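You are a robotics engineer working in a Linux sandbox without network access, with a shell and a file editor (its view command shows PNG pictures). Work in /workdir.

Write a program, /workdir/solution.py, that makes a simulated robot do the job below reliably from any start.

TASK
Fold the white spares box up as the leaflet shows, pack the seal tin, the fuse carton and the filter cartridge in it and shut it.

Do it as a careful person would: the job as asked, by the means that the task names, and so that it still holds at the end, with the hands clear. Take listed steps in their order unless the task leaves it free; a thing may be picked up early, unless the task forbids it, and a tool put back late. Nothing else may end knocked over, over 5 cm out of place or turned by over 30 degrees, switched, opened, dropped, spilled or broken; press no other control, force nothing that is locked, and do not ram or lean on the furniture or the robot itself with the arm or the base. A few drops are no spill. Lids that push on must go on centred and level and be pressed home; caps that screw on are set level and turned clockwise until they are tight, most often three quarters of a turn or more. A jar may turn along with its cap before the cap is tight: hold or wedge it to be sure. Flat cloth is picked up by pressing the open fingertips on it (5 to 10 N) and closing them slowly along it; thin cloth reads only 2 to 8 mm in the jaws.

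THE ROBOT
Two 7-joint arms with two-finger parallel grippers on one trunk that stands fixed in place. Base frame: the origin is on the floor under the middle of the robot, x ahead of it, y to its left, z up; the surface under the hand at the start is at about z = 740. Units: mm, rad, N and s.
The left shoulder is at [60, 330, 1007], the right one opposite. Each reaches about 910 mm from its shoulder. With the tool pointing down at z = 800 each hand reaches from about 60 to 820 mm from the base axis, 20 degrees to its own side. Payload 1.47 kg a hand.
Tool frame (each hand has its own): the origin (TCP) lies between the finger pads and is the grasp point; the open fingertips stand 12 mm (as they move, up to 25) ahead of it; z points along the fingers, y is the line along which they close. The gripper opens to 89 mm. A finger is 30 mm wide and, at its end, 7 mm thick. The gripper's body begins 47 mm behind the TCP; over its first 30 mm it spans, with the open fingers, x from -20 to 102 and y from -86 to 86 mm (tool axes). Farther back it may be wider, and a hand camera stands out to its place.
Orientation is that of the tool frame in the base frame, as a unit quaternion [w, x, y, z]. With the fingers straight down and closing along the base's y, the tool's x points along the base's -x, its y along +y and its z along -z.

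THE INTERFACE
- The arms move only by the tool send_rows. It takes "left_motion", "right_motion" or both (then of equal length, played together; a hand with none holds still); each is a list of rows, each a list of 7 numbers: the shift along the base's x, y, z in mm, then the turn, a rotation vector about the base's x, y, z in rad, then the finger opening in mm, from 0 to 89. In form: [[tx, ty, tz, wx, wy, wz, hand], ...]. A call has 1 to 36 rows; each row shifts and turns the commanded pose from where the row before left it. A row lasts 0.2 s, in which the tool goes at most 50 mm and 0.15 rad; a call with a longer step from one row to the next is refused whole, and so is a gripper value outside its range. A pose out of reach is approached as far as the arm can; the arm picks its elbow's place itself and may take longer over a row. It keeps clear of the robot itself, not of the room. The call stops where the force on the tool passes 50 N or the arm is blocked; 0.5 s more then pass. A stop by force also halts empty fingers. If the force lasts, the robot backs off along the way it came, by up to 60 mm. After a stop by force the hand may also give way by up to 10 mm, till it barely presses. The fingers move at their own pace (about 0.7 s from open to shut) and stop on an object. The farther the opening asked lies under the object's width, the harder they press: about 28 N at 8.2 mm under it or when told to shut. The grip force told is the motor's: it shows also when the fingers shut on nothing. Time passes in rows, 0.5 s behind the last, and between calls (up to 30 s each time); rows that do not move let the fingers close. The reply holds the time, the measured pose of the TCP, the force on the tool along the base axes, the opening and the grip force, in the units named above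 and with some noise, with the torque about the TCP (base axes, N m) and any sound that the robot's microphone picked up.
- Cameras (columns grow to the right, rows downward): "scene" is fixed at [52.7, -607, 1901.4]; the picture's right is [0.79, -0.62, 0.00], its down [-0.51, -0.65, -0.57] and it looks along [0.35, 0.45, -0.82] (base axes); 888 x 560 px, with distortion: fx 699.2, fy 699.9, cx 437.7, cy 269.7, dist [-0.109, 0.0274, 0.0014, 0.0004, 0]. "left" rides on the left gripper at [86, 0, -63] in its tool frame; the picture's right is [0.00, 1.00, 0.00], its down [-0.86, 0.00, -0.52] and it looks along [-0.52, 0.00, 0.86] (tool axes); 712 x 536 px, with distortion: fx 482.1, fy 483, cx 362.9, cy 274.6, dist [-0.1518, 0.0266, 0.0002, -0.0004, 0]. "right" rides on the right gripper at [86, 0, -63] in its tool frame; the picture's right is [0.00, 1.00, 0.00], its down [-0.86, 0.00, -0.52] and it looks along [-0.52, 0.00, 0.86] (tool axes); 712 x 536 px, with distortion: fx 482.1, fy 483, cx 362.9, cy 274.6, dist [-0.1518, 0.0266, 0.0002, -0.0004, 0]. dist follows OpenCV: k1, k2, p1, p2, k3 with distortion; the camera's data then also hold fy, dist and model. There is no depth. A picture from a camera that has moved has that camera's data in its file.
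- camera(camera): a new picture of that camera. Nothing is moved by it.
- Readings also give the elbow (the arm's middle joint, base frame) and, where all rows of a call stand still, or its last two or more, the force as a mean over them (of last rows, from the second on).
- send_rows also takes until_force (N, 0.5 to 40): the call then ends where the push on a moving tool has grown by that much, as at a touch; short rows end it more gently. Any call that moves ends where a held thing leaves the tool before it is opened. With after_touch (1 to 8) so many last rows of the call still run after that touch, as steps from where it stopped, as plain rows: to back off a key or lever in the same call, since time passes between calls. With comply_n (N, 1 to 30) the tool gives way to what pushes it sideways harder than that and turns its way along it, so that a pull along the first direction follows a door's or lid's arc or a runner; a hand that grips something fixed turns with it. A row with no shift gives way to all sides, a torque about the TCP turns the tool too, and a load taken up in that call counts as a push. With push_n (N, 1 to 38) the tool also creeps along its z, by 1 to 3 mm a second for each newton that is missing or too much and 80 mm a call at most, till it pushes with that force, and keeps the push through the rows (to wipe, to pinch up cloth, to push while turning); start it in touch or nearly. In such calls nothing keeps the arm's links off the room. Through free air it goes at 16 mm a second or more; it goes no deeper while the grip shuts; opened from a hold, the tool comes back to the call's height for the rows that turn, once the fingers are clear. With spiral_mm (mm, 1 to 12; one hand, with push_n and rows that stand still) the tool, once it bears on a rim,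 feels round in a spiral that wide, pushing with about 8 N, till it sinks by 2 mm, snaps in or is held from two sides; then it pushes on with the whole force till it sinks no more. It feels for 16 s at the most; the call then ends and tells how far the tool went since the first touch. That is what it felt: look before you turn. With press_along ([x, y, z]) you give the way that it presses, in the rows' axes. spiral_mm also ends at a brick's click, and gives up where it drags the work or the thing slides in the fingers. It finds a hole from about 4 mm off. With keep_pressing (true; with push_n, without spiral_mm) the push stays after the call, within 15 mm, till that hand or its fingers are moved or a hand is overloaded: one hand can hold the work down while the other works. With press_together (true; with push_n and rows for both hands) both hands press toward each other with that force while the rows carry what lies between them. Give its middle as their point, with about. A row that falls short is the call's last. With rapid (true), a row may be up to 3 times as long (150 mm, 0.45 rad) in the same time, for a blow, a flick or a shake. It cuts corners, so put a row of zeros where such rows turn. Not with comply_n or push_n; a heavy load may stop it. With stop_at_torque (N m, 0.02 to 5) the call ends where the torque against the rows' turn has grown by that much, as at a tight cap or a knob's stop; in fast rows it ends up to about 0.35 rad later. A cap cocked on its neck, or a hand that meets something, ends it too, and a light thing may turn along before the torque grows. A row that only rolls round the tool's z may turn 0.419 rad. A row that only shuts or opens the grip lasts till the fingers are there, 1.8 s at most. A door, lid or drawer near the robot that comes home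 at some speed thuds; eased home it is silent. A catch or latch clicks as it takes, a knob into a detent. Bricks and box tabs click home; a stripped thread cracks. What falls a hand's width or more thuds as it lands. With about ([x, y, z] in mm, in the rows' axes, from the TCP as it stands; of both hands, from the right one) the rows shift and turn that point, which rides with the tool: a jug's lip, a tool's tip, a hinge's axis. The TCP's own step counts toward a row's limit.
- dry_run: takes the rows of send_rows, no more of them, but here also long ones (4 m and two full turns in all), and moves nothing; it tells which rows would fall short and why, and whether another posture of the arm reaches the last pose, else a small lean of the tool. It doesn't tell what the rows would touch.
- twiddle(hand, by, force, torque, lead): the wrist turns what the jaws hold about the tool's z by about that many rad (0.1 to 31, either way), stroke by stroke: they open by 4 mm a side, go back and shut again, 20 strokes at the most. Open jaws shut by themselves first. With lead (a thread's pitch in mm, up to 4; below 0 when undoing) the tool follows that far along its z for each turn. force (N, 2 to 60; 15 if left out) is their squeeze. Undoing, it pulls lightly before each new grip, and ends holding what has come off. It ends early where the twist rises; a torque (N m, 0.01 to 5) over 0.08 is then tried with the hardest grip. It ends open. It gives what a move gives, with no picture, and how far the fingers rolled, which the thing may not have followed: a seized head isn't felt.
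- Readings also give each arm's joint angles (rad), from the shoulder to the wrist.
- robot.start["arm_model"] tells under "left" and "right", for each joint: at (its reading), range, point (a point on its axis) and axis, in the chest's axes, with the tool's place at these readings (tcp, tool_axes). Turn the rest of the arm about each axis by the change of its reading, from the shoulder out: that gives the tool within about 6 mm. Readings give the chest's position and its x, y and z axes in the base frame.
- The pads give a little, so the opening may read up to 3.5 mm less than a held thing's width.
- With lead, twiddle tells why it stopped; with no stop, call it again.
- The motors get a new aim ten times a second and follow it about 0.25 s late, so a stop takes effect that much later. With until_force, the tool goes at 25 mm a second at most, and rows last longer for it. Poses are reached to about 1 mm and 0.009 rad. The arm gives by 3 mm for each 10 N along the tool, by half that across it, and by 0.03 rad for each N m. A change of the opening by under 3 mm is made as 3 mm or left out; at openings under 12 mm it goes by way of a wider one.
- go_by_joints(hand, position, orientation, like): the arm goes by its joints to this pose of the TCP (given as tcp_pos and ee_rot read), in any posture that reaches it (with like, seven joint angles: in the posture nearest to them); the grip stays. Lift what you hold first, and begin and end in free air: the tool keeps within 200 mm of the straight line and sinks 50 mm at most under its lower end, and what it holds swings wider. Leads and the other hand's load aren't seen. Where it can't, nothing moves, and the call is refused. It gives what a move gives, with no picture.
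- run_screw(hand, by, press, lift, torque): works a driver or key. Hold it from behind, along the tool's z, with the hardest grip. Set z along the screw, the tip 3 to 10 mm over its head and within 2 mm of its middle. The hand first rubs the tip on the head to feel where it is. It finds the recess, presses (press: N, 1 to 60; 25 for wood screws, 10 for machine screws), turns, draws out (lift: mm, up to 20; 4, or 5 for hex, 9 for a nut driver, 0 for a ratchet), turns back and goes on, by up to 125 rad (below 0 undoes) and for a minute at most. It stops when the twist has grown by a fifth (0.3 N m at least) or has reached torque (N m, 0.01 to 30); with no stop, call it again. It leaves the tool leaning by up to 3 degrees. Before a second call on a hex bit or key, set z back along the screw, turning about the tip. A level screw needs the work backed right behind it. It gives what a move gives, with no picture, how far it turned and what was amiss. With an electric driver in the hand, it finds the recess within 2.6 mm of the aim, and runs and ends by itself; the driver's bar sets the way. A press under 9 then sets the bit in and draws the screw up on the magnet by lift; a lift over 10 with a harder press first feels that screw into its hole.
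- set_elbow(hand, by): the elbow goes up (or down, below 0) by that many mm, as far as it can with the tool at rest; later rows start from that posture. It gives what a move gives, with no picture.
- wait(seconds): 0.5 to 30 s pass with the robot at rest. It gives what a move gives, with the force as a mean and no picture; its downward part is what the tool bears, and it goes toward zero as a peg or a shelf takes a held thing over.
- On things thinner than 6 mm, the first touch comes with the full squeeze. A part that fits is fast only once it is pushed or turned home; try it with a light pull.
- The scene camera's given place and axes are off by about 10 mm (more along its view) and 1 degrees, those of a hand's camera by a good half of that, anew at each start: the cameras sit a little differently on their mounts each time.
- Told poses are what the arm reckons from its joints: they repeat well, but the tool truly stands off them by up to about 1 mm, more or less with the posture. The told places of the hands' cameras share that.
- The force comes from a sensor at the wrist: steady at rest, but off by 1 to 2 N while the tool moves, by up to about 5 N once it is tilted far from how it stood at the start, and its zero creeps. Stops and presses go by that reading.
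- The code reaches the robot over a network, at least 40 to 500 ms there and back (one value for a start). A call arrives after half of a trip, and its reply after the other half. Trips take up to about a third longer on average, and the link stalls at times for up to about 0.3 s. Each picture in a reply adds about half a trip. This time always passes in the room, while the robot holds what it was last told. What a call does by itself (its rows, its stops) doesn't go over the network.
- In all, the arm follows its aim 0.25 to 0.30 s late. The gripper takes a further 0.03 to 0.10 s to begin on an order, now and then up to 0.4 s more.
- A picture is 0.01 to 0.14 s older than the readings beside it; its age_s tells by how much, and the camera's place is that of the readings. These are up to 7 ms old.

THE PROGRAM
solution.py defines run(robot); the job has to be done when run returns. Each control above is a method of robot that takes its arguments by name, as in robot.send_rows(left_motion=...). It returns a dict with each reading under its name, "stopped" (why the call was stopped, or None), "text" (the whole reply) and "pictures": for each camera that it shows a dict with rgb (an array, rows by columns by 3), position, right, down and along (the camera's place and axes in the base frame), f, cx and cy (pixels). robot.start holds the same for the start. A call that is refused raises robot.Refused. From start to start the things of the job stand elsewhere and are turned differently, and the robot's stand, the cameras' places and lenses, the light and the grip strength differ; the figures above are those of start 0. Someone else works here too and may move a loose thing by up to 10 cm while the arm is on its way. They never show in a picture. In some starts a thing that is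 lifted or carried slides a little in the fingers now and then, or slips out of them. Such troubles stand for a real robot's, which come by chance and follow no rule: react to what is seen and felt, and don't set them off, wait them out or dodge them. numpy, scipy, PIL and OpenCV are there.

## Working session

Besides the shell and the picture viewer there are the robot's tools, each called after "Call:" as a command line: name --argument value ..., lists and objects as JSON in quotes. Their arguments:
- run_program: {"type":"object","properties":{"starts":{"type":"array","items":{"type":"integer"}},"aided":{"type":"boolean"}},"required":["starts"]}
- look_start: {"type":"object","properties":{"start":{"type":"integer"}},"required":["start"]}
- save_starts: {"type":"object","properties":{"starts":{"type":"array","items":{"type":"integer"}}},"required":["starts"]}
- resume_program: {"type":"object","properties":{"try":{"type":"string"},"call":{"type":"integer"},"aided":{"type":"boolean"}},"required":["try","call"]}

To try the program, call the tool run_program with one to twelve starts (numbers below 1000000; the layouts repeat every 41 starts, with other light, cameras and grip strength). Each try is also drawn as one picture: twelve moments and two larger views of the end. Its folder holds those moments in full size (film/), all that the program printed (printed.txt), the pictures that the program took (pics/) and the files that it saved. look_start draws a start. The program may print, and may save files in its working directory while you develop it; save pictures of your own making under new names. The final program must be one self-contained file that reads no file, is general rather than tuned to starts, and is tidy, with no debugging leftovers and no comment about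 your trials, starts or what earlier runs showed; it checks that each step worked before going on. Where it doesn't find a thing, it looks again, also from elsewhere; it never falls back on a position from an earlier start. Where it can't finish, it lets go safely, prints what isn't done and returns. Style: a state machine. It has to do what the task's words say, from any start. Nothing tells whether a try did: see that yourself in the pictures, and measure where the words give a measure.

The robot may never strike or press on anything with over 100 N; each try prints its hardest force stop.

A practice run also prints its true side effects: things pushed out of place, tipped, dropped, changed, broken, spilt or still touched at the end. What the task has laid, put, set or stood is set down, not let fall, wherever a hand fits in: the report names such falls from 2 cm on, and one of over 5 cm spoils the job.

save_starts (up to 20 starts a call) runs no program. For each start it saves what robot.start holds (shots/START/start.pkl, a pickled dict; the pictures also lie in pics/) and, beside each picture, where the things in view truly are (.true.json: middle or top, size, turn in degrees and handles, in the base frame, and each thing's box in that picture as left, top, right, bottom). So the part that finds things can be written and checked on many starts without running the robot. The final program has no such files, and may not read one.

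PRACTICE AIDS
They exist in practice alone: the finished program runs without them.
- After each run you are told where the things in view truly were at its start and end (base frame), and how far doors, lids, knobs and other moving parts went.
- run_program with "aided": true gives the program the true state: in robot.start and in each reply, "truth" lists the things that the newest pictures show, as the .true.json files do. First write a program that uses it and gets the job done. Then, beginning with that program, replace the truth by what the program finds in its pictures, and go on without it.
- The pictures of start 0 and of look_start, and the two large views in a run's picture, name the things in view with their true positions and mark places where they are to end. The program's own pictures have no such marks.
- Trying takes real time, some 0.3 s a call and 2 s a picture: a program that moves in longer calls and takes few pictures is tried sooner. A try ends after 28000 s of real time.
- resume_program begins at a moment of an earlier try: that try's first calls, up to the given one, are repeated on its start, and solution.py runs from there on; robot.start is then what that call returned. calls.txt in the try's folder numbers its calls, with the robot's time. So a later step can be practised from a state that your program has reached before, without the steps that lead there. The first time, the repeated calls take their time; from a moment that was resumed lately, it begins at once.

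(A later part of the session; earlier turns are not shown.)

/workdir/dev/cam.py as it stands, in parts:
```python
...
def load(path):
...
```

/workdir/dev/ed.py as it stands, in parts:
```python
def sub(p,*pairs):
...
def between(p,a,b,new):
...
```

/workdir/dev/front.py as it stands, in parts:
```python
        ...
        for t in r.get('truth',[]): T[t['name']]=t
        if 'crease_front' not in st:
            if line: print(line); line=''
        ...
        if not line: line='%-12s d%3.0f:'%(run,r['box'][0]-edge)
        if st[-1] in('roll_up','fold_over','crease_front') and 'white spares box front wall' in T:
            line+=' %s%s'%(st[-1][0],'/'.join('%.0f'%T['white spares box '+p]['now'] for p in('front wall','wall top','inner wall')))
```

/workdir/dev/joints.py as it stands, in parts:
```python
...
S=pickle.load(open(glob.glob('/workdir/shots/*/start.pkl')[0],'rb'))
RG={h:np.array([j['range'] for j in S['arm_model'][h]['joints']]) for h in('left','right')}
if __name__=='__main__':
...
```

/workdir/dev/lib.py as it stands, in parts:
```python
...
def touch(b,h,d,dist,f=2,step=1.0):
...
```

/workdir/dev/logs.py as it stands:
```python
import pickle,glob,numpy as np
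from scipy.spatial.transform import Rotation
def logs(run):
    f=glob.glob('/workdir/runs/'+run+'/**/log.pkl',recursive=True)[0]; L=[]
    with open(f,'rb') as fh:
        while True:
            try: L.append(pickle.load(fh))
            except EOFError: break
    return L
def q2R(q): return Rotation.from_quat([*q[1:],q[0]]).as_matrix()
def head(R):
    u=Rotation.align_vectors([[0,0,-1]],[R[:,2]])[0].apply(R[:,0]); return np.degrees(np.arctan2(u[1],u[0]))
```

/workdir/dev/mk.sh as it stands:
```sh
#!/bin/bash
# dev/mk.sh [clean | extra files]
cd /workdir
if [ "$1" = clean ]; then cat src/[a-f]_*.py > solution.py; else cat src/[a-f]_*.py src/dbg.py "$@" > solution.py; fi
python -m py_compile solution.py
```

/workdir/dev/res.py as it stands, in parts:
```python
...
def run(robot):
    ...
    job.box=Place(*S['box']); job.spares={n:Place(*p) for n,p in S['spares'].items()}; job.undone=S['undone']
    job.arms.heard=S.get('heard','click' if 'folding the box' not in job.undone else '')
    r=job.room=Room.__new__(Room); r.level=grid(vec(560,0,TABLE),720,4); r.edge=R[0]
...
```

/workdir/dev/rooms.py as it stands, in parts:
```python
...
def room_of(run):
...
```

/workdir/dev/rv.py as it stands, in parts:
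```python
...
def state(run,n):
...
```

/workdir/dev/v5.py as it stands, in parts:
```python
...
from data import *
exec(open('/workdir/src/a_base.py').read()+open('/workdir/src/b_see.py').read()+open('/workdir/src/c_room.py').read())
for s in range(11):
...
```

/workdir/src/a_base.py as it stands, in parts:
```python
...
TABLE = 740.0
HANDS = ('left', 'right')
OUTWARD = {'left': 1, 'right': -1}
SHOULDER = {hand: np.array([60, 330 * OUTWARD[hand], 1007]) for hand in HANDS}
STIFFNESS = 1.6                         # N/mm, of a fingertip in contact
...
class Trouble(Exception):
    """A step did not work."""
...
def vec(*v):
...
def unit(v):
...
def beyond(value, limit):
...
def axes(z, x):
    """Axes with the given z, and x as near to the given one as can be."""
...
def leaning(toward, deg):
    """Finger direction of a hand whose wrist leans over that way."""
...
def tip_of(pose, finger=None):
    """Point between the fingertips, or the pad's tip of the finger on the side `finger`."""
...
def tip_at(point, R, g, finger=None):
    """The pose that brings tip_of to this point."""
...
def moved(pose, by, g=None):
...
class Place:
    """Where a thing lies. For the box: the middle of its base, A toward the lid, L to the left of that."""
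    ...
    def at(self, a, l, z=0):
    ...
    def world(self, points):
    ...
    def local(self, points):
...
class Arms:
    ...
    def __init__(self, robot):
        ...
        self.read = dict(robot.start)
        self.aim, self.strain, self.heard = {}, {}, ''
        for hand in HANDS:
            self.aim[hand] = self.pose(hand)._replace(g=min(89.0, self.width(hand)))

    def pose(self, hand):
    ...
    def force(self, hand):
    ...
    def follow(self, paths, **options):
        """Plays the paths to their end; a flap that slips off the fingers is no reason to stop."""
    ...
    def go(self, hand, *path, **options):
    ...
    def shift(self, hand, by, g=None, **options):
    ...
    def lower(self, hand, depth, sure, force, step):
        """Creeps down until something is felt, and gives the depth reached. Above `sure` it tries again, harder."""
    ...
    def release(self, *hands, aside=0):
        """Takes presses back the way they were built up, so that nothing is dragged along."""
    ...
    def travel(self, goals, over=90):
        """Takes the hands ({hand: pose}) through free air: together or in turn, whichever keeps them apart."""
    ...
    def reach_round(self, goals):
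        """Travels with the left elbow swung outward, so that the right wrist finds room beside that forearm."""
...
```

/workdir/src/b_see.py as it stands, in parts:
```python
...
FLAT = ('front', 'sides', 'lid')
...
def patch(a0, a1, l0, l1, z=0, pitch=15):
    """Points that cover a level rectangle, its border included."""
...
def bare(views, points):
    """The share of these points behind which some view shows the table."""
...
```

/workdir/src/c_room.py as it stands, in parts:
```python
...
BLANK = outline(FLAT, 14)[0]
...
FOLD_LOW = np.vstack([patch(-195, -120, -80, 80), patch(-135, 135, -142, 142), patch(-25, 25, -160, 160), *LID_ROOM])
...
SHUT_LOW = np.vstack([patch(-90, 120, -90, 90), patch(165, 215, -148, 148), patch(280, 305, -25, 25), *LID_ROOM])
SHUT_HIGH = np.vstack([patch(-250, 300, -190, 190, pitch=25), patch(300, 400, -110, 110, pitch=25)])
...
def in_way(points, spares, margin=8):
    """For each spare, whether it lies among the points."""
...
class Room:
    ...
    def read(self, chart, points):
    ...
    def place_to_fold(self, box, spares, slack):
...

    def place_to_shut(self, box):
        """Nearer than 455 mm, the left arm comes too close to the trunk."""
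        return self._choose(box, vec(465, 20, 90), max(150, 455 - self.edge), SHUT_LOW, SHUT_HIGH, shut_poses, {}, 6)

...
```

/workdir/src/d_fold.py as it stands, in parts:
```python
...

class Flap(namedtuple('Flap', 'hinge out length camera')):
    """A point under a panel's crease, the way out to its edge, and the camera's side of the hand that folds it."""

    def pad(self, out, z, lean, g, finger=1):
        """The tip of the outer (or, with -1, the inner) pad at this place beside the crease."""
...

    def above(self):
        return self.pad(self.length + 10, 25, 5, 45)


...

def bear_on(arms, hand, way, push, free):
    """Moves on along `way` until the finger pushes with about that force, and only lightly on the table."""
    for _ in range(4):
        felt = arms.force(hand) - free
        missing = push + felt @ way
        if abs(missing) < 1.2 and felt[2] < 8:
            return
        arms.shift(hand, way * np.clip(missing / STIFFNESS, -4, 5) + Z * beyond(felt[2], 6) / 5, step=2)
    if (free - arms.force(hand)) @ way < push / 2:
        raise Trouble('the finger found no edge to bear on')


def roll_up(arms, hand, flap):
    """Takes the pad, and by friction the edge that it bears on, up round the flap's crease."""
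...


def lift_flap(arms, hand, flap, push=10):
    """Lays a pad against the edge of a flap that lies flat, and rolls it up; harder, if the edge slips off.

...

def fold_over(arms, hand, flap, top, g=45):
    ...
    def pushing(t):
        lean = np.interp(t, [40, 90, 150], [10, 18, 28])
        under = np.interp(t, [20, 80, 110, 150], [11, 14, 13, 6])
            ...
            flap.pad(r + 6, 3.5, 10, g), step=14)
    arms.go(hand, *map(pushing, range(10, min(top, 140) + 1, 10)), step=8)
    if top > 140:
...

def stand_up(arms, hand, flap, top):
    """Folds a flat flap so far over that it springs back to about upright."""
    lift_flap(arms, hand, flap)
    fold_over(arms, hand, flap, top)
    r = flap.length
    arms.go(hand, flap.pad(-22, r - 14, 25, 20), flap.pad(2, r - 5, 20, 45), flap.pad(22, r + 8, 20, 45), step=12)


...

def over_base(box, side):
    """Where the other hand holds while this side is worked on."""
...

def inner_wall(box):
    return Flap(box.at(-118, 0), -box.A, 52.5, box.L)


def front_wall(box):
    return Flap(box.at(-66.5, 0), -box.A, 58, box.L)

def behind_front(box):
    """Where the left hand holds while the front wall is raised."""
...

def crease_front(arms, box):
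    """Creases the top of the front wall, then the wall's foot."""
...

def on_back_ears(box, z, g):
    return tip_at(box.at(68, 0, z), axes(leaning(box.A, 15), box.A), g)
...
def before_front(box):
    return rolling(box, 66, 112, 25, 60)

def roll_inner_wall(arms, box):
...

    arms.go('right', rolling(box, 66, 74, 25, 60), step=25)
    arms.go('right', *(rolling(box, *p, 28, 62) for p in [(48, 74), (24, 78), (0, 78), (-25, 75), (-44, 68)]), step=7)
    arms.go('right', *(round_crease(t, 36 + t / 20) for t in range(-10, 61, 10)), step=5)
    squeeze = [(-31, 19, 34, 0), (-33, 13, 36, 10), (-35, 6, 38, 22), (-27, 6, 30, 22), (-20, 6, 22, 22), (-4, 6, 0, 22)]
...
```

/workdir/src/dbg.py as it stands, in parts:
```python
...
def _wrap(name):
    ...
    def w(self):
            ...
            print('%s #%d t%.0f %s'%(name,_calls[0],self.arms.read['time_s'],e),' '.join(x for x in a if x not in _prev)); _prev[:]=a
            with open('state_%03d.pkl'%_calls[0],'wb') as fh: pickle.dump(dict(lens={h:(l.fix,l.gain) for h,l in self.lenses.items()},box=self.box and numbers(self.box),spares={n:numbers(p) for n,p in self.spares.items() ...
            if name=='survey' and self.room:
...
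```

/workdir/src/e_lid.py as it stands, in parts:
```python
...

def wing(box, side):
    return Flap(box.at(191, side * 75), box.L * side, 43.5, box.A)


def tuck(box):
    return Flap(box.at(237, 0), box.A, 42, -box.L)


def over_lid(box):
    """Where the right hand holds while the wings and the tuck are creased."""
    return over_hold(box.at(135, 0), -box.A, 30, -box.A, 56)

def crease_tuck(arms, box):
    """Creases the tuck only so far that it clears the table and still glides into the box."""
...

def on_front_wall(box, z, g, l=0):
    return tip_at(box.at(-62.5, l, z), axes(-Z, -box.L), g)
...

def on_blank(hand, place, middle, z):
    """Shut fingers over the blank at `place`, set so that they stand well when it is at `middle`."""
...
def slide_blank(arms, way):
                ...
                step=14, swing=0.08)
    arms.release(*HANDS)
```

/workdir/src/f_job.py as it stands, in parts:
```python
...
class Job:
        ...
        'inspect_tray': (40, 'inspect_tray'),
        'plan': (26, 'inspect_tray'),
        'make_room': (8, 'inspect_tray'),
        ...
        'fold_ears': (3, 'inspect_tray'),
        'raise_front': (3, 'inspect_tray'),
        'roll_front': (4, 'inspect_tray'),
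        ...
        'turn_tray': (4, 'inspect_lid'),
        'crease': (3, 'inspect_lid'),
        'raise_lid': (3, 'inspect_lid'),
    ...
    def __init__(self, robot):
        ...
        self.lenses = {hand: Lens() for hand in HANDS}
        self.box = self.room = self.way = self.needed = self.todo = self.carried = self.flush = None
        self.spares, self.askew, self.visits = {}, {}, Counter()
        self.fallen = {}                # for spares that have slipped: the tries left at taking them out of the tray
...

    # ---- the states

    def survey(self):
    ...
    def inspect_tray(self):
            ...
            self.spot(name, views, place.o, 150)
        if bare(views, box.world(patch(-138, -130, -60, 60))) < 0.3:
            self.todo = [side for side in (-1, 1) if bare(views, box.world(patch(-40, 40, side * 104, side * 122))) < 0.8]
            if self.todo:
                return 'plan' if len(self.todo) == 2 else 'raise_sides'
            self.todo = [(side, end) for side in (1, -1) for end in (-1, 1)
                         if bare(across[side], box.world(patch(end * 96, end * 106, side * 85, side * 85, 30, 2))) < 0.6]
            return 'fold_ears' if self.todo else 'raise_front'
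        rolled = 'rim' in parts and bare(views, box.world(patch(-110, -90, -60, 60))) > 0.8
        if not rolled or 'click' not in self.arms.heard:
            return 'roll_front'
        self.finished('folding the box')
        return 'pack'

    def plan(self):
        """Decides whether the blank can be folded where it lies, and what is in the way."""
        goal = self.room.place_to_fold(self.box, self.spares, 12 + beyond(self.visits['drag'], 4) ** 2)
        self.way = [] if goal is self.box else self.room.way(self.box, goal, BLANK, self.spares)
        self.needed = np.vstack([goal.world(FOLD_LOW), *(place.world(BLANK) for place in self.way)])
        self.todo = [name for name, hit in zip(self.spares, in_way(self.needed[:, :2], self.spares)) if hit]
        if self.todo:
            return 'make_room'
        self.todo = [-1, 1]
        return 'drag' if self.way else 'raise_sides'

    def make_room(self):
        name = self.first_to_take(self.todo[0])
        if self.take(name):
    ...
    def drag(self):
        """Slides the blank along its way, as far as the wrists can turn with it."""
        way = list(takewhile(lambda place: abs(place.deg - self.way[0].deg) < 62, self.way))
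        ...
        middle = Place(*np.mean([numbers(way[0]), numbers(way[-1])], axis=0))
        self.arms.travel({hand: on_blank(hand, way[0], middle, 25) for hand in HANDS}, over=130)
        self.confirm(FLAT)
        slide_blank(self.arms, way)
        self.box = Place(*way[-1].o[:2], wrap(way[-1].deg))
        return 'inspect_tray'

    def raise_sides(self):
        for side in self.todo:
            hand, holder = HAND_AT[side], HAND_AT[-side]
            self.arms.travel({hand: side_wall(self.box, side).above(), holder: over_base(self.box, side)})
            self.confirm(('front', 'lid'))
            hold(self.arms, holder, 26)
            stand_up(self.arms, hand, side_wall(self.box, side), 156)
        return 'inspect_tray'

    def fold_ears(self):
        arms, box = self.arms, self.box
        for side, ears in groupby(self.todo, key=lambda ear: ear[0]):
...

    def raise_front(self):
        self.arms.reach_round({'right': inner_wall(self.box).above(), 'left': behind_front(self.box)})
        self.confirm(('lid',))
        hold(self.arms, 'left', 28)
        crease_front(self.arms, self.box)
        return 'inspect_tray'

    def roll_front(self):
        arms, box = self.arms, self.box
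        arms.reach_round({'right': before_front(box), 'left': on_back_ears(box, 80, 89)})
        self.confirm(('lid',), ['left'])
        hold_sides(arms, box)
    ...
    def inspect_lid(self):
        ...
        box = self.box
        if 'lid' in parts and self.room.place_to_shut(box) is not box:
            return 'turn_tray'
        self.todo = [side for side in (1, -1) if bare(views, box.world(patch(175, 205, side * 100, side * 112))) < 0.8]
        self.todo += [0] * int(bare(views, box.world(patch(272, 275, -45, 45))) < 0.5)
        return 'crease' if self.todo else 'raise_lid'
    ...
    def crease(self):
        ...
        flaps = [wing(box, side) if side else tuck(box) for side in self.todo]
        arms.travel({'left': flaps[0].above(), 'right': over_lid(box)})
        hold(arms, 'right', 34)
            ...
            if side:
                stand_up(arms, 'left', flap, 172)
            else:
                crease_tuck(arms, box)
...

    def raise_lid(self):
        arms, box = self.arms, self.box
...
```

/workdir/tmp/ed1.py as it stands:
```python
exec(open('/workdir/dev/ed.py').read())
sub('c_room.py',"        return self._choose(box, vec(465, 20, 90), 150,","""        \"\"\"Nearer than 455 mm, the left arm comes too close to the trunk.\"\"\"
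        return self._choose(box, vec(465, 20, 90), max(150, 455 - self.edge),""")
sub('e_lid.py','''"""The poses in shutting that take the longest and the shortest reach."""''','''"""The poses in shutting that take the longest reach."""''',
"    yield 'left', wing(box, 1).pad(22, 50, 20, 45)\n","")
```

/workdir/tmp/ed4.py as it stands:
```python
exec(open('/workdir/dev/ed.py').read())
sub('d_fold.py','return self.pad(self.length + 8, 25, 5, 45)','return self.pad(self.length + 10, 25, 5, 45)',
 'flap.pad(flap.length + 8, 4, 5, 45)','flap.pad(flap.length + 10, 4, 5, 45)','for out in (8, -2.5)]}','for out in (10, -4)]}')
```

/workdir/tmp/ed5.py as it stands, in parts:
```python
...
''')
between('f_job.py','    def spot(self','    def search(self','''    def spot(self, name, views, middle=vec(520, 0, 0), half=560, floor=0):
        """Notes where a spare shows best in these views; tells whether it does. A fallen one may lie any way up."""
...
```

```bash
cd /workdir; sed -i "s/RG={h:np.array(\[j\['range'\] for j in S\['arm_model'\]\[h\]\['joints'\]\])/RG={h:np.array(S['arm_model'][h]['range'])/" dev/joints.py; python dev/joints.py 073 076; cat > dev/kin.py <<'E'
import pickle,glob,numpy as np
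from scipy.spatial.transform import Rotation
from scipy.optimize import least_squares
_S=pickle.load(open(sorted(glob.glob('/workdir/shots/*/start.pkl'))[0],'rb'))
def fk(h,q):
    M=_S['arm_model'][h]; R=np.eye(3); t=np.zeros(3); pts=[]
    for a,p,ax,qq in zip(M['at'],M['point'],M['axis'],q):
        p=np.array(p); pts.append(R@p+t)
        Q=Rotation.from_rotvec(np.array(ax)*(qq-a)).as_matrix()
        t=t+R@(p-Q@p); R=R@Q
    c=np.array([0,0,1007.])
    return R@np.array(M['tcp'])+t+c, R@np.array(M['tool_axes']).T, np.array(pts)+c
def ik(h,pose,q0,w=0.003,fix=None):
    q=np.array(q0,float)
    for i in range(60):
        p,R,_=fk(h,q); e=np.r_[(pose.p-p)/300,Rotation.from_matrix(pose.R@R.T).as_rotvec()]
        if np.linalg.norm(e)<1e-4: break
        J=np.zeros((6,7))
        for j in range(7):
            if j==fix: continue
            d=q.copy(); d[j]+=1e-5; p2,R2,_=fk(h,d); J[:,j]=np.r_[(p2-p)/300,Rotation.from_matrix(R2@R.T).as_rotvec()]/1e-5
        s=J.T@np.linalg.solve(J@J.T+w**2*np.eye(6),e); q+=s*min(1,0.3/abs(s).max())
    return q,np.linalg.norm(e)
E
python - <<'E'
import sys; sys.path.insert(0,'/workdir/dev')
from logs import *
for run in ('076_start15','076_start12','073_start12','076_start7'):
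  print(run)
  for n,name,kw,r in logs(run):
    st=r['stack']
    if st[0]=='crease' and 'left_motion' in kw and st[-1] in('travel','fold_over','stand_up','roll_up'): print(n,st[-1],r['box'].round(),np.round(r['left_joint angles'],2),np.round(r['left_elbow']))
    if st[0]=='crease' and st[-1]=='stand_up': break
E
```

```text
[[-3.05433 -2.02458 -3.05433 -0.05236 -3.05433 -1.65806 -3.05433]
 [ 3.05433  2.05949  3.05433  3.15905  3.05433  3.10669  3.05433]]
073_start0 fold_ears:l4=3.02#61 crease:l4=2.97#211 inspect_shut:l4=3.01#276 back_off:l4=3.01#278
073_start1 
073_start12 fold_ears:l4=2.96#96 crease:l4=3.02#241 crease:l7=2.91#243 back_off:l4=3.00#245 close_lid:l1=3.02#380 tuck_lid:l1=3.06#387 inspect_shut:l1=3.04#395
073_start20 crease:l4=2.97#342 inspect_shut:l4=2.96#424 back_off:l4=2.96#426
073_start3 
073_start9 crease:l1=2.91#258
076_start10 crease:l4=2.96#231 inspect_shut:l4=2.98#294 back_off:l4=2.98#296
076_start11 crease:l1=2.92#262
076_start12 fold_ears:l4=2.92#145 crease:l4=2.96#300 inspect_shut:l4=3.02#365 back_off:l4=3.02#367
076_start14 
076_start15 fold_ears:l4=2.91#77 crease:l7=3.05#255
076_start6 crease:l4=2.91#261 inspect_shut:l4=2.97#325 back_off:l4=2.96#327
076_start7 crease:l4=2.96#247 inspect_shut:l4=2.96#326 back_off:l4=2.96#328
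076_start8 crease:l4=2.98#279 inspect_shut:l4=3.01#344 back_off:l4=3.01#346
076_start15
242 travel [467. -47.  90.] [-0.24 -0.08  0.83  2.73  0.    0.4   2.15] [  82.  296. 1302.]
253 roll_up [467. -47.  90.] [-0.28 -0.1   0.82  2.8  -0.42  0.18  2.51] [  78.  295. 1302.]
254 fold_over [467. -47.  90.] [-0.17  0.01  0.69  2.78 -0.43  0.22  2.5 ] [ 108.  304. 1300.]
255 fold_over [467. -47.  90.] [-0.28  0.    0.7   2.7  -1.1   0.17  3.05] [ 108.  309. 1300.]
268 travel [467. -47.  89.] [-0.21 -0.07  0.79  2.73  0.01  0.39  2.13] [  84.  297. 1302.]
293 travel [468. -47.  89.] [-0.22 -0.08  0.8   2.73  0.01  0.39  2.13] [  83.  296. 1302.]
076_start12
285 travel [448.  -8.  89.] [-0.35 -0.26  0.95  2.84  0.42  0.4   1.77] [  33.  274. 1298.]
296 roll_up [448.  -8.  89.] [-0.32 -0.29  0.98  2.92  0.39  0.17  1.84] [  21.  272. 1296.]
297 fold_over [448.  -8.  89.] [-0.45 -0.16  1.06  2.91  0.25  0.18  1.93] [  60.  279. 1300.]
298 fold_over [448.  -8.  89.] [-0.94 -0.25  1.48  2.93 -0.05 -0.16  2.2 ] [  62.  244. 1292.]
299 fold_over [448.  -8.  89.] [-1.36 -0.31  1.89  2.91 -0.11 -0.29  2.28] [  87.  217. 1281.]
300 stand_up [448.  -8.  89.] [-0.07 -0.34  0.66  2.96  0.08  0.17  2.09] [   4.  294. 1297.]
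073_start12
231 travel [416.  -7.  90.] [-0.07 -0.33  0.75  2.93  0.41  0.42  1.86] [   5.  291. 1297.]
241 roll_up [416.  -7.  90.] [-0.05 -0.37  0.8   3.02  0.39  0.18  1.94] [  -9.  289. 1294.]
242 fold_over [416.  -7.  90.] [-0.11 -0.24  0.84  3.    0.34  0.17  1.96] [  30.  287. 1300.]
243 fold_over [416.  -7.  90.] [-0.74 -0.34  1.15  2.96 -0.87 -0.16  2.91] [  35.  242. 1290.]
244 fold_over [416.  -7.  90.] [-0.75 -0.35  1.15  2.96 -0.87 -0.17  2.91] [  35.  241. 1290.]
257 travel [416.  -7.  89.] [ 0.11  0.39  0.19  2.08 -0.07  0.77  1.9 ] [ 216.  302. 1259.]
265 roll_up [416.  -7.  89.] [ 0.1   0.44  0.2   1.94 -0.01  1.04  1.86] [ 230.  303. 1250.]
266 fold_over [416.  -7.  89.] [ 0.12  0.48  0.18  2.   -0.05  0.84  1.88] [ 238.  299. 1244.]
267 fold_over [416.  -7.  89.] [0.1  0.49 0.2  1.91 0.03 1.19 1.84] [ 241.  301. 1242.]
268 fold_over [416.  -7.  89.] [0.11 0.52 0.2  1.93 0.04 1.17 1.84] [ 247.  300. 1237.]
269 stand_up [416.  -7.  89.] [0.11 0.44 0.19 1.88 0.02 1.16 1.84] [ 228.  302. 1251.]
076_start7
233 travel [464.  22.  90.] [-0.34 -0.22  0.8   2.84  0.32  0.4   1.74] [  46.  285. 1301.]
243 roll_up [464.  22.  90.] [-0.32 -0.24  0.83  2.94  0.27  0.12  1.82] [  39.  283. 1300.]
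244 fold_over [464.  22.  90.] [-0.42 -0.13  0.88  2.92  0.13  0.15  1.91] [  72.  291. 1302.]
245 fold_over [464.  22.  90.] [-1.11 -0.2   1.53  2.94 -0.04 -0.21  2.07] [  82.  256. 1294.]
246 fold_over [464.  22.  90.] [-1.57 -0.28  1.98  2.91 -0.13 -0.33  2.18] [ 109.  229. 1283.]
247 stand_up [464.  22.  90.] [-0.17 -0.33  0.69  2.96  0.26  0.14  1.84] [  11.  288. 1297.]
```

```bash
cd /workdir; cp -r src old/src_076; cat dev/ed.py; python - <<'E'
exec(open('/workdir/dev/ed.py').read())
sub('d_fold.py',
'''class Flap(namedtuple('Flap', 'hinge out length camera')):
    """A point under a panel's crease, the way out to its edge, and the camera's side of the hand that folds it."""
''','''class Flap(namedtuple('Flap', 'hinge out length camera lean', defaults=[28])):
    """A point under a panel's crease and the way out to its edge; the folding hand's camera side and greatest lean."""
''',
"return self.pad(self.length + 10, 25, 5, 45)","return self.pad(self.length + 10, 60, 5, 45)",
"lean = np.interp(t, [40, 90, 150], [10, 18, 28])","lean = min(np.interp(t, [40, 90, 150], [10, 18, 28]), flap.lean)",
'''def stand_up(arms, hand, flap, top):
    """Folds a flat flap so far over that it springs back to about upright."""
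    lift_flap(arms, hand, flap)
    fold_over(arms, hand, flap, top)
    r = flap.length
    arms.go(hand, flap.pad(-22, r - 14, 25, 20), flap.pad(2, r - 5, 20, 45), flap.pad(22, r + 8, 20, 45), step=12)
''','''def stand_up(arms, hand, flap, top, half_way):
    """Folds a flap so far over that it springs back to about upright. One left half way is pushed with shut fingers."""
    if not half_way:
        lift_flap(arms, hand, flap)
    fold_over(arms, hand, flap, top, 0 if half_way else 45)
    back = [(-22, -14, 25, 20), (2, -5, 20, 45), (22, 8, 20, 45)]
    arms.go(hand, *(flap.pad(out, flap.length + z, min(lean, flap.lean), g) for out, z, lean, g in back), step=12)
''',
"return rolling(box, 66, 112, 25, 60)","return rolling(box, 85, 112, 15, 60)",
'''    arms.go('right', rolling(box, 66, 74, 25, 60), step=25)
    arms.go('right', *(rolling(box, *p, 28, 62) for p in [(48, 74), (24, 78), (0, 78), (-25, 75), (-44, 68)]), step=7)
''','''    arms.go('right', rolling(box, 85, 68, 15, 60), rolling(box, 66, 70, 25, 60), step=15)
    arms.go('right', *(rolling(box, *p, 28, 62) for p in [(48, 74), (24, 78), (0, 78), (-25, 75), (-44, 68)]), step=7)
''')
sub('e_lid.py',"box.L * side, 43.5, box.A)","box.L * side, 43.5, box.A, 10)")
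between('e_lid.py','def on_blank(','    arms.release(*HANDS)','''def on_blank(middle, place, z):
    """Both hands' shut fingers over the flat blank at `place`, set so that they stand well when it is at `middle`."""
    poses = {}
    for hand in HANDS:
        point = middle.o + Y * 108 * OUTWARD[hand]
        reach = (point - SHOULDER[hand]) * (1, 1, 0)
        R = axes(leaning(-unit(reach), np.interp(np.linalg.norm(reach), [540, 700], [0, 20])), reach)
        poses[hand] = tip_at(place.world(middle.local(point)) + Z * z, place.R @ middle.R.T @ R, 0)
    return poses


def on_base(place, z):
    """The left hand's open fingers over the base, between walls that are up."""
    return {'left': tip_at(place.at(0, 0, z), axes(-Z, place.A), 70)}


def slide(arms, way, touch):
    """Presses the hands on the card where `touch` puts them, and leads it through these places."""
    first = touch(way[0], 0)
    for hand in first:
        hold(arms, hand, 10)
    offset = {hand: arms.aim[hand].p - pose.p for hand, pose in first.items()}
    arms.follow({h: [moved(touch(place, 0)[h], offset[h]) for place in way[1:]] for h in first}, step=14, swing=0.08)
''')
sub('e_lid.py','    arms.release(*HANDS)','    arms.release(*first)')
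sub('c_room.py',"def place_to_shut(self, box):","def place_to_shut(self, box, slack=0):",
"return self._choose(box, vec(465, 20, 90), max(150, 455 - self.edge), SHUT_LOW, SHUT_HIGH, shut_poses, {}, 6)",
"inset = max(150, 455 - self.edge)\n        return self._choose(box, vec(465, 20, 90), inset, SHUT_LOW, SHUT_HIGH, shut_poses, {}, slack)")
E
grep -n "def slide" -A12 src/e_lid.py
```

```text
def sub(p,*pairs):
    p='/workdir/src/'+p; s=open(p).read()
    for a,b in zip(pairs[::2],pairs[1::2]):
        assert s.count(a)==1,(p,a,s.count(a)); s=s.replace(a,b)
    open(p,'w').write(s)
def between(p,a,b,new):
    p='/workdir/src/'+p; s=open(p).read()
    assert s.count(a)==1,(p,a,s.count(a))
    i=s.index(a); j=s.index(b,i+1) if b else len(s)
    open(p,'w').write(s[:i]+new+s[j:])
163:def slide(arms, way, touch):
164-    """Presses the hands on the card where `touch` puts them, and leads it through these places."""
165-    first = touch(way[0], 0)
166-    for hand in first:
167-        hold(arms, hand, 10)
168-    offset = {hand: arms.aim[hand].p - pose.p for hand, pose in first.items()}
169-    arms.follow({h: [moved(touch(place, 0)[h], offset[h]) for place in way[1:]] for h in first}, step=14, swing=0.08)
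170-    arms.release(*first)
```

```bash
cd /workdir; python - <<'E'
exec(open('/workdir/dev/ed.py').read())
between('f_job.py',"        if bare(views, box.world(patch(-138, -130, -60, 60))) < 0.3:","    def make_room(self):",'''        if bare(views, box.world(patch(-138, -130, -60, 60))) < 0.3:
            sides = [side for side in (-1, 1)
                     if side == self.half_way or bare(views, box.world(patch(-40, 40, side * 104, side * 122))) < 0.8]
            ears = [(side, end) for side in (1, -1) for end in (-1, 1)
                    if bare(across[side], box.world(patch(end * 96, end * 106, side * 85, side * 85, 30, 2))) < 0.6]
            self.fold, self.todo = 'raise_sides' if sides else 'fold_ears' if ears else 'raise_front', sides or ears
            self.flat = len(sides) == 2
            return 'plan'
        rolled = 'rim' in parts and bare(views, box.world(patch(-110, -90, -60, 60))) > 0.8
        if not rolled or 'click' not in self.arms.heard:
            self.fold, self.flat = 'roll_front', False
            return 'plan'
        self.finished('folding the box')
        return 'pack'

    def plan(self):
        """Decides whether the next fold can be made where the box lies, and what is in the way."""
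        slack = (12 if self.flat else 70) + beyond(self.visits['drag'], 4) ** 2
        goal = self.room.place_to_fold(self.box, self.spares, slack)
        self.way = [] if goal is self.box else self.room.way(self.box, goal, BLANK, self.spares)
        self.needed = np.vstack([goal.world(FOLD_LOW), *(place.world(BLANK) for place in self.way)])
        hits = in_way(self.needed[:, :2], self.spares, 8 if self.flat else 0)
        self.blocking = [name for name, hit in zip(self.spares, hits) if hit]
        return 'make_room' if self.blocking else 'drag' if self.way else self.fold

''')
sub('f_job.py',"name = self.first_to_take(self.todo[0])","name = self.first_to_take(self.blocking[0])",
'''        """Slides the blank along its way, as far as the wrists can turn with it."""''','''        """Slides the box along its way, as far as the wrists can turn with it."""''',
'''        self.arms.travel({hand: on_blank(hand, way[0], middle, 25) for hand in HANDS}, over=130)
        self.confirm(FLAT)
        slide_blank(self.arms, way)
''','''        touch = partial(on_blank, middle) if self.flat else on_base
        self.arms.travel({'right': self.watching('right', 280), **touch(way[0], 25)}, over=130)
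        self.confirm(FLAT if self.flat else ('lid',))
        slide(self.arms, way, touch)
''',
"            stand_up(self.arms, hand, side_wall(self.box, side), 156)\n","            self.stand_up(hand, side_wall(self.box, side), side, 156)\n",
"                stand_up(arms, 'left', flap, 172)\n","                self.stand_up('left', flap, side, 172)\n",
'''        if 'lid' in parts and self.room.place_to_shut(box) is not box:
            return 'turn_tray'
        self.todo = [side for side in (1, -1) if bare(views, box.world(patch(175, 205, side * 100, side * 112))) < 0.8]
''','''        if 'lid' in parts and self.room.place_to_shut(box, 25 * self.visits['turn_tray']) is not box:
            return 'turn_tray'
        self.todo = [side for side in (1, -1)
                     if side == self.half_way or bare(views, box.world(patch(175, 205, side * 100, side * 112))) < 0.8]
''',
'''        self.box = self.room = self.way = self.needed = self.todo = self.carried = self.flush = None
''','''        self.box = self.room = self.way = self.needed = self.blocking = self.carried = self.flush = None
        self.flat, self.fold, self.todo = True, 'raise_sides', [-1, 1]
        self.half_way = None            # the side of a wall or wing whose folding was broken off
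''',
'''    # ---- the states
''','''    def stand_up(self, hand, flap, side, top):
        again, self.half_way = side == self.half_way, side
        stand_up(self.arms, hand, flap, top, again)
        self.half_way = None

    # ---- the states
''',
"'plan': (26, 'inspect_tray')","'plan': (40, 'inspect_tray')")
E
cat dev/rooms.py | head -30; dev/mk.sh; cat > tmp/q2.py <<'E'
exec(open('/workdir/dev/rooms.py').read())
for run in sorted(glob.glob('/workdir/runs/07[36]_*')):
    run=run.split('/')[-1]; r=room_of(run)
    r=r[0] if isinstance(r,tuple) else r
    out=[]
    for l in open('/workdir/runs/%s/dbg.txt'%run):
        if l.startswith(('inspect_tray',)):
            n=int(l.split()[1][1:]); S=state(run,n); b=Place(*S['box']); sp={k:Place(*p) for k,p in S['spares'].items()}
            if 'folding the box' not in S['undone']: break
            s=next((s for s in (3,6,12,20,30,45,70,100,150,250) if r.place_to_fold(b,sp,s) is b),999)
            out.append('%d:%d%s'%(n,s,'!' if in_way(b.world(FOLD_LOW)[:,:2],sp,0).any() else ''))
    print(run,r.edge,*out)
E
python tmp/q2.py
```

```text
exec(open('/workdir/dev/rv.py').read())
import os
def room_of(run):
    R=pickle.load(open('/workdir/runs/%s/room.pkl'%run,'rb'))
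    r=Room.__new__(Room); r.level=grid(vec(560,0,TABLE),720,4); r.edge=R[1]
    r.open=np.unpackbits(R[0])[:361*361].reshape(361,361)>0
    sp={n:Place(*p) for n,p in R[2].items()}; r.measure(sp); return r,sp
if __name__=='__main__':
    ims=[]
    for run in ('073_start12','073_start1','073_start20'):
        r,sp=room_of(run); s=state(run,20); b=Place(*s['box'])
        f=r.place_to_fold(b,sp,12); g=r.place_to_shut(f); print(run,r.edge,numbers(b),numbers(f),numbers(g))
        im=np.dstack([r.open*120+(r.to_tall<0)*100,r.open*120,r.open*120+(r.to_any<0)*100]).astype(np.uint8)
        for P,c in((f.world(FOLD_LOW),(0,255,0)),(g.world(SHUT_HIGH),(255,255,0))):
            C=r.cells(P); im[C[:,0],C[:,1]]=c
        ims.append(im[::-1,::-1][60:300])
    save(ims,3,1.4)
073_start12 204.0 [482.64680733  99.71640665 -17.45271191] [444. 120.   0.] [444. -10.  90.]
073_start1 308.0 [456.86693019 158.72961459 -14.1340549 ] [498. 120.   0.] [468.  20.  90.]
073_start20 304.0 [578.27772953 123.03967299 155.74438079] [504. 130.   0.] [464.  20.  90.]
073_start0 256.0 53:12 92:12 119:12
073_start1 308.0 36:30 53:45 70:3 109:3 148:3 179:150 192:150 205:150
073_start12 204.0 30:999 47:250 87:250 127:250 154:250
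073_start20 304.0 28:999 45:999! 60:999 76:999! 94:150 110:70 127:20 145:3 186:3 227:3 255:3
073_start3 356.0 29:999 44:999 61:999 76:999 91:999 106:999 116:999 133:999 149:999 171:6 212:6 253:6 283:12
073_start9 356.0 33:70 50:3 88:3 128:3 157:3
076_start10 304.0 31:12 70:20 110:20 139:20
076_start11 356.0 31:30 48:12 88:3 127:3 159:3
076_start12 208.0 30:999 47:45 63:45 79:45 97:12 136:12 176:12 206:12
076_start14 404.0 30:12 71:6 110:6 139:6 161:250 184:999! 200:999! 216:999!
076_start15 256.0 31:3 69:3 109:3 139:3
076_start6 304.0 31:45 49:6 90:6 131:12 161:12
076_start7 304.0 30:45 46:6 85:6 125:6 155:6
076_start8 256.0 28:999 46:45 64:3 103:12 142:12 172:12
```

```bash
cd /workdir; python dev/res.py 076_start14 161 inspect_tray
```

```text
(no output)
```

Call:
resume_program --try "076_start14" --call 161 --aided true

```text
start 14: the program ran to its end; ended at 536 s after 156 calls; force stops 0; side effects: none; picture: runs/079_start14/film.png
truly, at the start (base frame, mm): white spares box middle [530.0, 95.0, 741.0], turned -65.0 degrees; seal tin middle [486.0, -126.0, 750.0], turned 81.0 degrees; white spares box inside top [532.0, 95.0, 743.0], turned -65.0 degrees; fuse carton middle [680.0, -90.0, 750.0], turned -43.0 degrees; filter cartridge middle [630.0, -275.0, 750.0], turned 164.0 degrees; white spares box left front ear middle [401.0, 152.0, 741.0], turned to -0.0 degrees (shut 90.0, open 0.0); white spares box left side middle [485.0, 192.0, 741.0], turned to -0.0 degrees (shut 90.0, open 0.0); white spares box front wall middle [447.0, 55.0, 741.0], turned to -0.0 degrees (shut 90.0, open 0.0); white spares box wall top middle [421.0, 43.0, 741.0], turned to -0.0 degrees (shut 90.0, open 0.0); white spares box left back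 ear middle [568.0, 230.0, 741.0], turned to 0.0 degrees (shut 90.0, open 0.0); white spares box inner wall middle [395.0, 31.0, 741.0], turned to -0.0 degrees (shut 90.0, open 0.0); white spares box right front ear middle [492.0, -42.0, 741.0], turned to -0.0 degrees (shut 90.0, open 0.0); white spares box back wall middle [614.0, 134.0, 741.0], turned to -0.0 degrees (shut 90.0, open 0.0); worn seal middle [572.0, 338.0, 745.0], turned 90.0 degrees; white spares box left lid wing middle [654.0, 259.0, 741.0], turned to 0.0 degrees (shut 90.0, open 0.0); white spares box right side middle [576.0, -2.0, 741.0], turned to -0.0 degrees (shut 90.0, open 0.0)
truly, at the end (base frame, mm): white spares box middle [561.0, 103.0, 742.0], turned -87.0 degrees; seal tin middle [486.0, -126.0, 750.0], turned 81.0 degrees; white spares box inside top [563.0, 103.0, 743.0], turned -87.0 degrees; fuse carton middle [680.0, -90.0, 750.0], turned -43.0 degrees; filter cartridge middle [630.0, -275.0, 750.0], turned 164.0 degrees; knurled piston nut middle [642.0, 463.0, 872.0], turned -90.0 degrees; follower plate middle [642.0, 463.0, 858.0], turned 90.0 degrees; grease tub middle [382.0, -570.0, 764.0], turned -90.0 degrees; new seal middle [642.0, 463.0, 847.0], turned 90.0 degrees; guide ring middle [642.0, 463.0, 834.0], turned 90.0 degrees; new seal middle [642.0, 463.0, 820.0], turned 90.0 degrees; worn seal middle [572.0, 338.0, 745.0], turned 90.0 degrees; white spares box left front ear middle [489.0, 166.0, 777.0], turned to 79.1 degrees (shut 90.0, open 0.0)
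truly, parts that move: white spares box left front ear turns from 90 (shut) to 0 (open) degrees: -0 at the start, -0 to 89 on the way, 79.1 at the end; white spares box left side turns from 90 (shut) to 0 (open) degrees: -0 at the start, -0 to 92 on the way, 63.8 at the end; white spares box front wall turns from 90 (shut) to 0 (open) degrees: -0 at the start, -0.1 to 87.9 on the way, 18.2 at the end; white spares box wall top turns from 90 (shut) to 0 (open) degrees: -0 at the start, -0.3 to 18.2 on the way, 6.1 at the end; white spares box left back ear turns from 90 (shut) to 0 (open) degrees: 0 at the start, 0 to 154.9 on the way, 88.6 at the end; white spares box inner wall turns from 90 (shut) to 0 (open) degrees: -0 at the start, -0 to 67.7 on the way, 27.5 at the end; white spares box right front ear turns from 90 (shut) to 0 (open) degrees: -0 at the start, -0 to 89.1 on the way, 75.8 at the end; white spares box back wall turns from 90 (shut) to 0 (open) degrees: -0 at the start, -0.6 to 0.5 on the way, 0 at the end
Not done: folding the box, packing the spares, shutting the lid.
```

```bash
cd /workdir; cat runs/079_start14/dbg.txt | cut -c1-150; python dev/log.py 079_start14 1 45 | cut -c1-160
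```

```text
inspect_tray #5 t309 err 1,0,-0.3 FW=34 IW=30 LBE=89 LFE=80 LS=64 RBE=80 RFE=76 RS=71 WT=4 @572,90,8
plan #5 t309  
drag #15 t324  FW=35 LFE=79 @553,98,4
inspect_tray #20 t329 err 0,1,0.1 
plan #20 t329  
raise_front #65 t405  FW=2 IW=68 WT=14 @572,97,4
Trouble in raise_front: the finger found no edge to bear on
inspect_tray #80 t428 err 1,1,-0.1 FW=22 IW=28 WT=6 @583,98,4
plan #80 t428  
drag #88 t441  FW=18 IW=27 @561,103,3
inspect_tray #93 t446 err 1,0,-0.2 
plan #93 t446  
raise_front #108 t467  FW=4 IW=36 WT=7 @563,102,3
Trouble in raise_front: the finger found no edge to bear on
inspect_tray #122 t488 err 1,1,-0.3 FW=17 IW=28 WT=6 @561,103,3
plan #122 t488  
raise_front #137 t509  FW=4 IW=36 WT=8 @562,102,3
Trouble in raise_front: the finger found no edge to bear on
inspect_tray #151 t529 err 1,1,-0.3 FW=18 IW=28 WT=6 @561,103,3
plan #151 t529  
Giving up at raise_front.
Not done: folding the box, packing the spares, shutting the lid.
1 t307 look.travel |l -66,98,339 f=-1,1,-0 w87.0 |r -93,-89,341 f=-0,0,0 w89.0   | FW=34 IW=30 LBE=89 LFE=80 LS=64 RBE=80 RFE=76 RS=71 WT=4 @572,90,8 tin@486,-1
2 t308 look.settle |l -66,98,339 f=-1,1,-0 w87.0   | 
3 t309 look.settle |r -93,-89,341 f=-0,0,0 w89.0   | 
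6 t313 drag.travel |l -0,-1,25 f=0,0,0 w68.8 |r -29,-215,358 f=-0,-0,0 w89.0   | 
9 t314 hold.shift |l -0,-1,12 f=0,-0,0 w68.8   | 
10 t316 hold.press |l 0,-1,2 f=-5,2,12 w70.4   | 
11 t317 hold.press |l -0,-0,3 f=3,-0,7 w70.1   | 
12 t318 hold.press |l -0,-0,3 f=-2,1,10 w70.4   | 
13 t323 drag.slide |l -28,23,1 f=-4,0,12 w71.0   | FW=35 LFE=79 @552,98,4
14 t324 slide.release |l -26,24,10 f=1,0,-0 w68.8 STOP  | @553,98,4
15 t324 slide.release |l -24,22,16 f=0,0,0 w68.8   | 
16 t327 look.travel |l -81,95,340 f=-1,0,-0 w88.3 |r -81,-94,341 f=-0,0,-0 w89.0   | 
17 t328 look.settle |l -80,95,341 f=-0,1,-0 w88.3   | 
18 t329 look.settle |r -81,-94,341 f=-0,0,0 w89.0   | 
21 t334 reach_round.travel |l 33,-1,125 f=1,-0,0 w0.0 |r -157,1,61 f=0,0,0 w44.8   | FW=21 IW=32 WT=5 @570,97,4
22 t335 reach_round.settle |l 32,-0,126 f=1,-1,0 w0.0   | @569,97,4
23 t337 raise_front.reach_round |l 31,1,25 f=1,-1,0 w0.0   | 
26 t338 hold.shift |l 32,1,12 f=1,-1,1 w0.0   | WT=4
27 t340 hold.press |l 33,0,3 f=-8,5,26 w0.0   | IW=30 @570,97,4
28 t341 hold.press |l 33,0,3 f=3,-3,24 w0.0   | 
29 t342 hold.press |l 33,0,3 f=-3,1,31 w0.0   | 
30 t344 crease_front.lift_flap |r -159,-0,7 f=0,0,2 w45.1   | IW=15
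31 t347 lift_flap.lower |r -159,0,0 f=-0,1,1 w45.1 STOP  | IW=1
32 t349 crease_front.lift_flap |r -145,-0,-1 f=-1,0,2 w45.4   | IW=2
33 t350 bear_on.shift |r -141,-0,-0 f=-1,0,2 w45.1   | IW=4
34 t351 bear_on.shift |r -136,-0,-0 f=-1,-0,2 w45.4   | IW=7 WT=1
35 t353 bear_on.shift |r -132,-1,0 f=1,0,1 w54.4   | IW=15 WT=3
36 t354 bear_on.shift |r -131,-0,0 f=-7,-3,5 w46.4   | 
37 t355 lift_flap.roll_up |r -126,-0,8 f=0,-0,0 w44.8 STOP  | FW=10 IW=18 WT=4
38 t358 lift_flap.roll_up |r -117,-0,27 f=-0,0,-0 w44.8   | FW=14 IW=19 WT=5
39 t362 crease_front.lift_flap |r -157,0,6 f=0,-0,1 w44.8   | IW=10 WT=2
40 t364 lift_flap.lower |r -158,0,3 f=1,0,1 w45.1 STOP  | IW=4
41 t366 crease_front.lift_flap |r -141,0,1 f=-1,1,2 w45.1   | IW=6 WT=1
42 t367 bear_on.shift |r -136,0,1 f=-1,0,2 w44.8   | IW=11 WT=2
43 t368 bear_on.shift |r -132,-0,1 f=-1,1,1 w44.8   | IW=15 WT=3
44 t369 bear_on.shift |r -130,0,1 f=-8,-2,3 w46.1   | 
45 t370 bear_on.shift |r -130,0,1 f=-10,-2,4 w46.7   | @571,97,4
```

```bash
cd /workdir; python - <<'E'
exec(open('/workdir/dev/ed.py').read())
between('d_fold.py',"class Flap(","    def pad(",'''class Flap(namedtuple('Flap', 'name hinge out length camera top lean push', defaults=[28, 10])):
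    """A panel to fold: a point under its crease, the way out to its edge, and how the hand goes about it.

    That is: the side of the hand's camera, the angle to fold to, the greatest lean, and the push that lifts the edge.
    """

''')
sub('d_fold.py','''    def above(self):
        return self.pad(self.length + 10, 60, 5, 45)''','''    def above(self, g=45):
        return self.pad(self.length + 10, 60, 5, g)''')
between('d_fold.py',"def bear_on(","def roll_up(",'''def bear_on(arms, hand, way, push, free):
    """Moves on along `way` until the finger pushes with about that force, and only lightly on the table."""
    for _ in range(4):
        felt = arms.force(hand) - free
        missing = push + felt @ way
        if abs(missing) < 1.2 and felt[2] < 8:
            return
        arms.shift(hand, way * np.clip(missing / STIFFNESS, -4, 5) + Z * beyond(felt[2], 6) / 5, step=2)


''')
between('d_fold.py',"def lift_flap(","    r = flap.length\n\n    def pushing",'''def lift_flap(arms, hand, flap):
    """Lays a pad against the edge of a flap that lies flat, and rolls it up; harder, if the edge slips off."""
    for push in flap.push + vec(0, 3, 5):
        arms.go(hand, flap.pad(flap.length + 10, 25, 5, 45), flap.pad(flap.length + 10, 4, 5, 45), step=12)
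        free = arms.force(hand)
        arms.lower(hand, 7, tip_of(arms.pose(hand), flap.out)[2] - TABLE - 2, force=2, step=0.8)
        arms.floor[hand] = tip_of(arms.aim[hand], flap.out)[2] - TABLE
        down = moved(arms.aim[hand], -Z * 1.2 - flap.out)
        arms.go(hand, down, moved(down, -flap.out * (8 + push / STIFFNESS)), step=2.5)
        bear_on(arms, hand, -flap.out, push, free)
        if (arms.force(hand) - free) @ flap.out < push / 2:
            raise Trouble('the finger found no edge to bear on')
        roll_up(arms, hand, flap)
        if (arms.force(hand) - free) @ flap.out > 3:
            return
    raise Trouble('the %s slips off the finger' % flap.name)


def fold_over(arms, hand, flap, g):
    """Lets a lifted flap sink back, gets under its edge and pushes it round."""
''')
between('d_fold.py',"    arms.go(hand, *map(pushing","def over_base",'''    arms.go(hand, *map(pushing, range(10, min(flap.top, 140) + 1, 10)), step=8)
    if flap.top > 140:
        arms.go(hand, pushing(flap.top), step=2)


def let_rise(arms, hand, flap):
    """Lets go of a flap that was folded so far over that it springs back to about upright."""
    back = [(-22, -14, 25, 20), (2, -5, 20, 45), (22, 8, 20, 45)]
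    arms.go(hand, *(flap.pad(out, flap.length + z, min(lean, flap.lean), g) for out, z, lean, g in back), step=12)


def side_wall(box, side):
    return Flap(HAND_AT[side] + ' side', box.at(0, side * 81.5), box.L * side, 49.5, box.A, 156)


''')
between('d_fold.py',"def inner_wall(box):","def behind_front",'''def inner_wall(box):
    return Flap('inner wall', box.at(-118, 0), -box.A, 52.5, box.L, 110, push=8)


''')
between('d_fold.py',"def crease_front(","def on_back_ears",'''def raise_front_wall(arms, box, free):
    """Goes on from the creased inner wall: bears on its fold, and takes the front wall up by it."""
    wall = Flap('front wall', box.at(-66.5, 0), -box.A, 58, box.L, 90)
    arms.go('right', wall.pad(63, 34, 8, 65), wall.pad(63, 5, 5, 65), step=9)
    arms.go('right', wall.pad(63, arms.floor['right'] - 0.9, 5, 65), step=2)
    arms.shift('right', box.A * 9, step=2.5)
    bear_on(arms, 'right', box.A, 9, free)
    roll_up(arms, 'right', wall)
    fold_over(arms, 'right', wall, 65)
    arms.go('right', wall.pad(45, 45, 20, 65), wall.pad(60, 100, 20, 65), step=15)


''')
sub('d_fold.py',"rolling(box, 85, 68, 15, 60), rolling(box, 66, 70, 25, 60), step=15)","rolling(box, 85, 58, 15, 60), rolling(box, 66, 64, 25, 60), step=15)")
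sub('a_base.py',"        self.aim, self.strain, self.heard = {}, {}, ''\n","        self.aim, self.strain, self.floor, self.heard = {}, {}, {}, ''\n")
between('e_lid.py',"def wing(","def over_lid",'''def wing(box, side):
    return Flap(HAND_AT[side] + ' wing', box.at(191, side * 75), box.L * side, 43.5, box.A, 172, lean=10)


def tuck(box):
    """It is creased only so far that it clears the table and still glides into the box."""
    return Flap('tuck', box.at(237, 0), box.A, 42, -box.L, 100)


''')
between('e_lid.py',"def crease_tuck(","def on_front_wall","")
between('f_job.py',"    def stand_up(","    # ---- the states",'''    # ---- folding

    def above(self, flap):
        return flap.above(89 if flap.name in self.folded else 45)

    def fold_flap(self, hand, flap):
        """Lifts a flap and folds it over. One that has been up before is straddled widely instead of lifted."""
        g = self.above(flap).g
        if flap.name not in self.folded:
            lift_flap(self.arms, hand, flap)
        self.folded[flap.name] = False
        fold_over(self.arms, hand, flap, g)
        self.folded[flap.name] = True

    def to_fold(self, flap, views, under, least=0.8):
        """Whether a flap's folding was broken off, or it still hides the table at these points."""
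        return not self.folded.get(flap.name, True) or bare(views, self.box.world(under)) < least

''')
sub('f_job.py',"        self.half_way = None            # the side of a wall or wing whose folding was broken off\n","        self.folded = {}                # for flaps that have been lifted: whether their folding went through\n",
'''        if bare(views, box.world(patch(-138, -130, -60, 60))) < 0.3:
''','''        if self.to_fold(inner_wall(box), views, patch(-138, -130, -60, 60), 0.3):
''',
"if side == self.half_way or bare(views, box.world(patch(-40, 40, side * 104, side * 122))) < 0.8]","if self.to_fold(side_wall(box, side), views, patch(-40, 40, side * 104, side * 122))]",
"if side == self.half_way or bare(views, box.world(patch(175, 205, side * 100, side * 112))) < 0.8]","if self.to_fold(wing(box, side), views, patch(175, 205, side * 100, side * 112))]",
"self.todo += [0] * int(bare(views, box.world(patch(272, 275, -45, 45))) < 0.5)","self.todo += [0] * int(self.to_fold(tuck(box), views, patch(272, 275, -45, 45), 0.5))")
between('f_job.py',"    def raise_sides(","    def fold_ears(",'''    def raise_sides(self):
        for side in self.todo:
            hand, holder, flap = HAND_AT[side], HAND_AT[-side], side_wall(self.box, side)
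            self.arms.travel({hand: self.above(flap), holder: over_base(self.box, side)})
            self.confirm(('front', 'lid'))
            hold(self.arms, holder, 26)
            self.fold_flap(hand, flap)
            let_rise(self.arms, hand, flap)
        return 'inspect_tray'

''')
between('f_job.py',"    def raise_front(","    def roll_front(",'''    def raise_front(self):
        arms, box = self.arms, self.box
        arms.reach_round({'right': self.above(inner_wall(box)), 'left': behind_front(box)})
        self.confirm(('lid',))
        hold(arms, 'left', 28)
        free = arms.force('right')
        self.fold_flap('right', inner_wall(box))
        raise_front_wall(arms, box, free)
        return 'inspect_tray'

''')
between('f_job.py',"        arms.travel({'left': flaps[0].above()","    def raise_lid(",'''        arms.travel({'left': self.above(flaps[0]), 'right': over_lid(box)})
        hold(arms, 'right', 34)
        for side, flap in zip(self.todo, flaps):
            if flap is not flaps[0]:
                arms.travel({'left': self.above(flap)})
            self.fold_flap('left', flap)
            if side:
                let_rise(arms, 'left', flap)
            else:
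                arms.go('left', flap.pad(30, 45, 15, 45), flap.pad(32, 70, 15, 45), step=14)
        return 'inspect_lid'

''')
sub('f_job.py',"'raise_front': (3,","'raise_front': (4,","'crease': (3,","'crease': (4,")
E
sed -i "s/fallen=self.fallen,heard/fallen=self.fallen,folded=self.folded,floor=self.arms.floor,heard/" src/dbg.py
sed -i "s/    job.arms.heard=S.get/    job.folded=S.get('folded',{}); job.arms.floor=S.get('floor',{'left':1.5,'right':1.5}); job.visits['turn_tray']=int(abs(job.box.deg-90)<20 and 'packing the spares' not in job.undone)\n    job.arms.heard=S.get/" dev/res.py
sed -i "s/'crease_front' not in st/'raise_front' not in st/; s/'fold_over','crease_front')/'fold_over','raise_front_wall')/" dev/front.py
python dev/res.py 076_start14 161 inspect_tray "job.folded['inner wall']=True"; python -m pyflakes solution.py 2>&1 | head
```

```text
python3.13: No module named pyflakes
```

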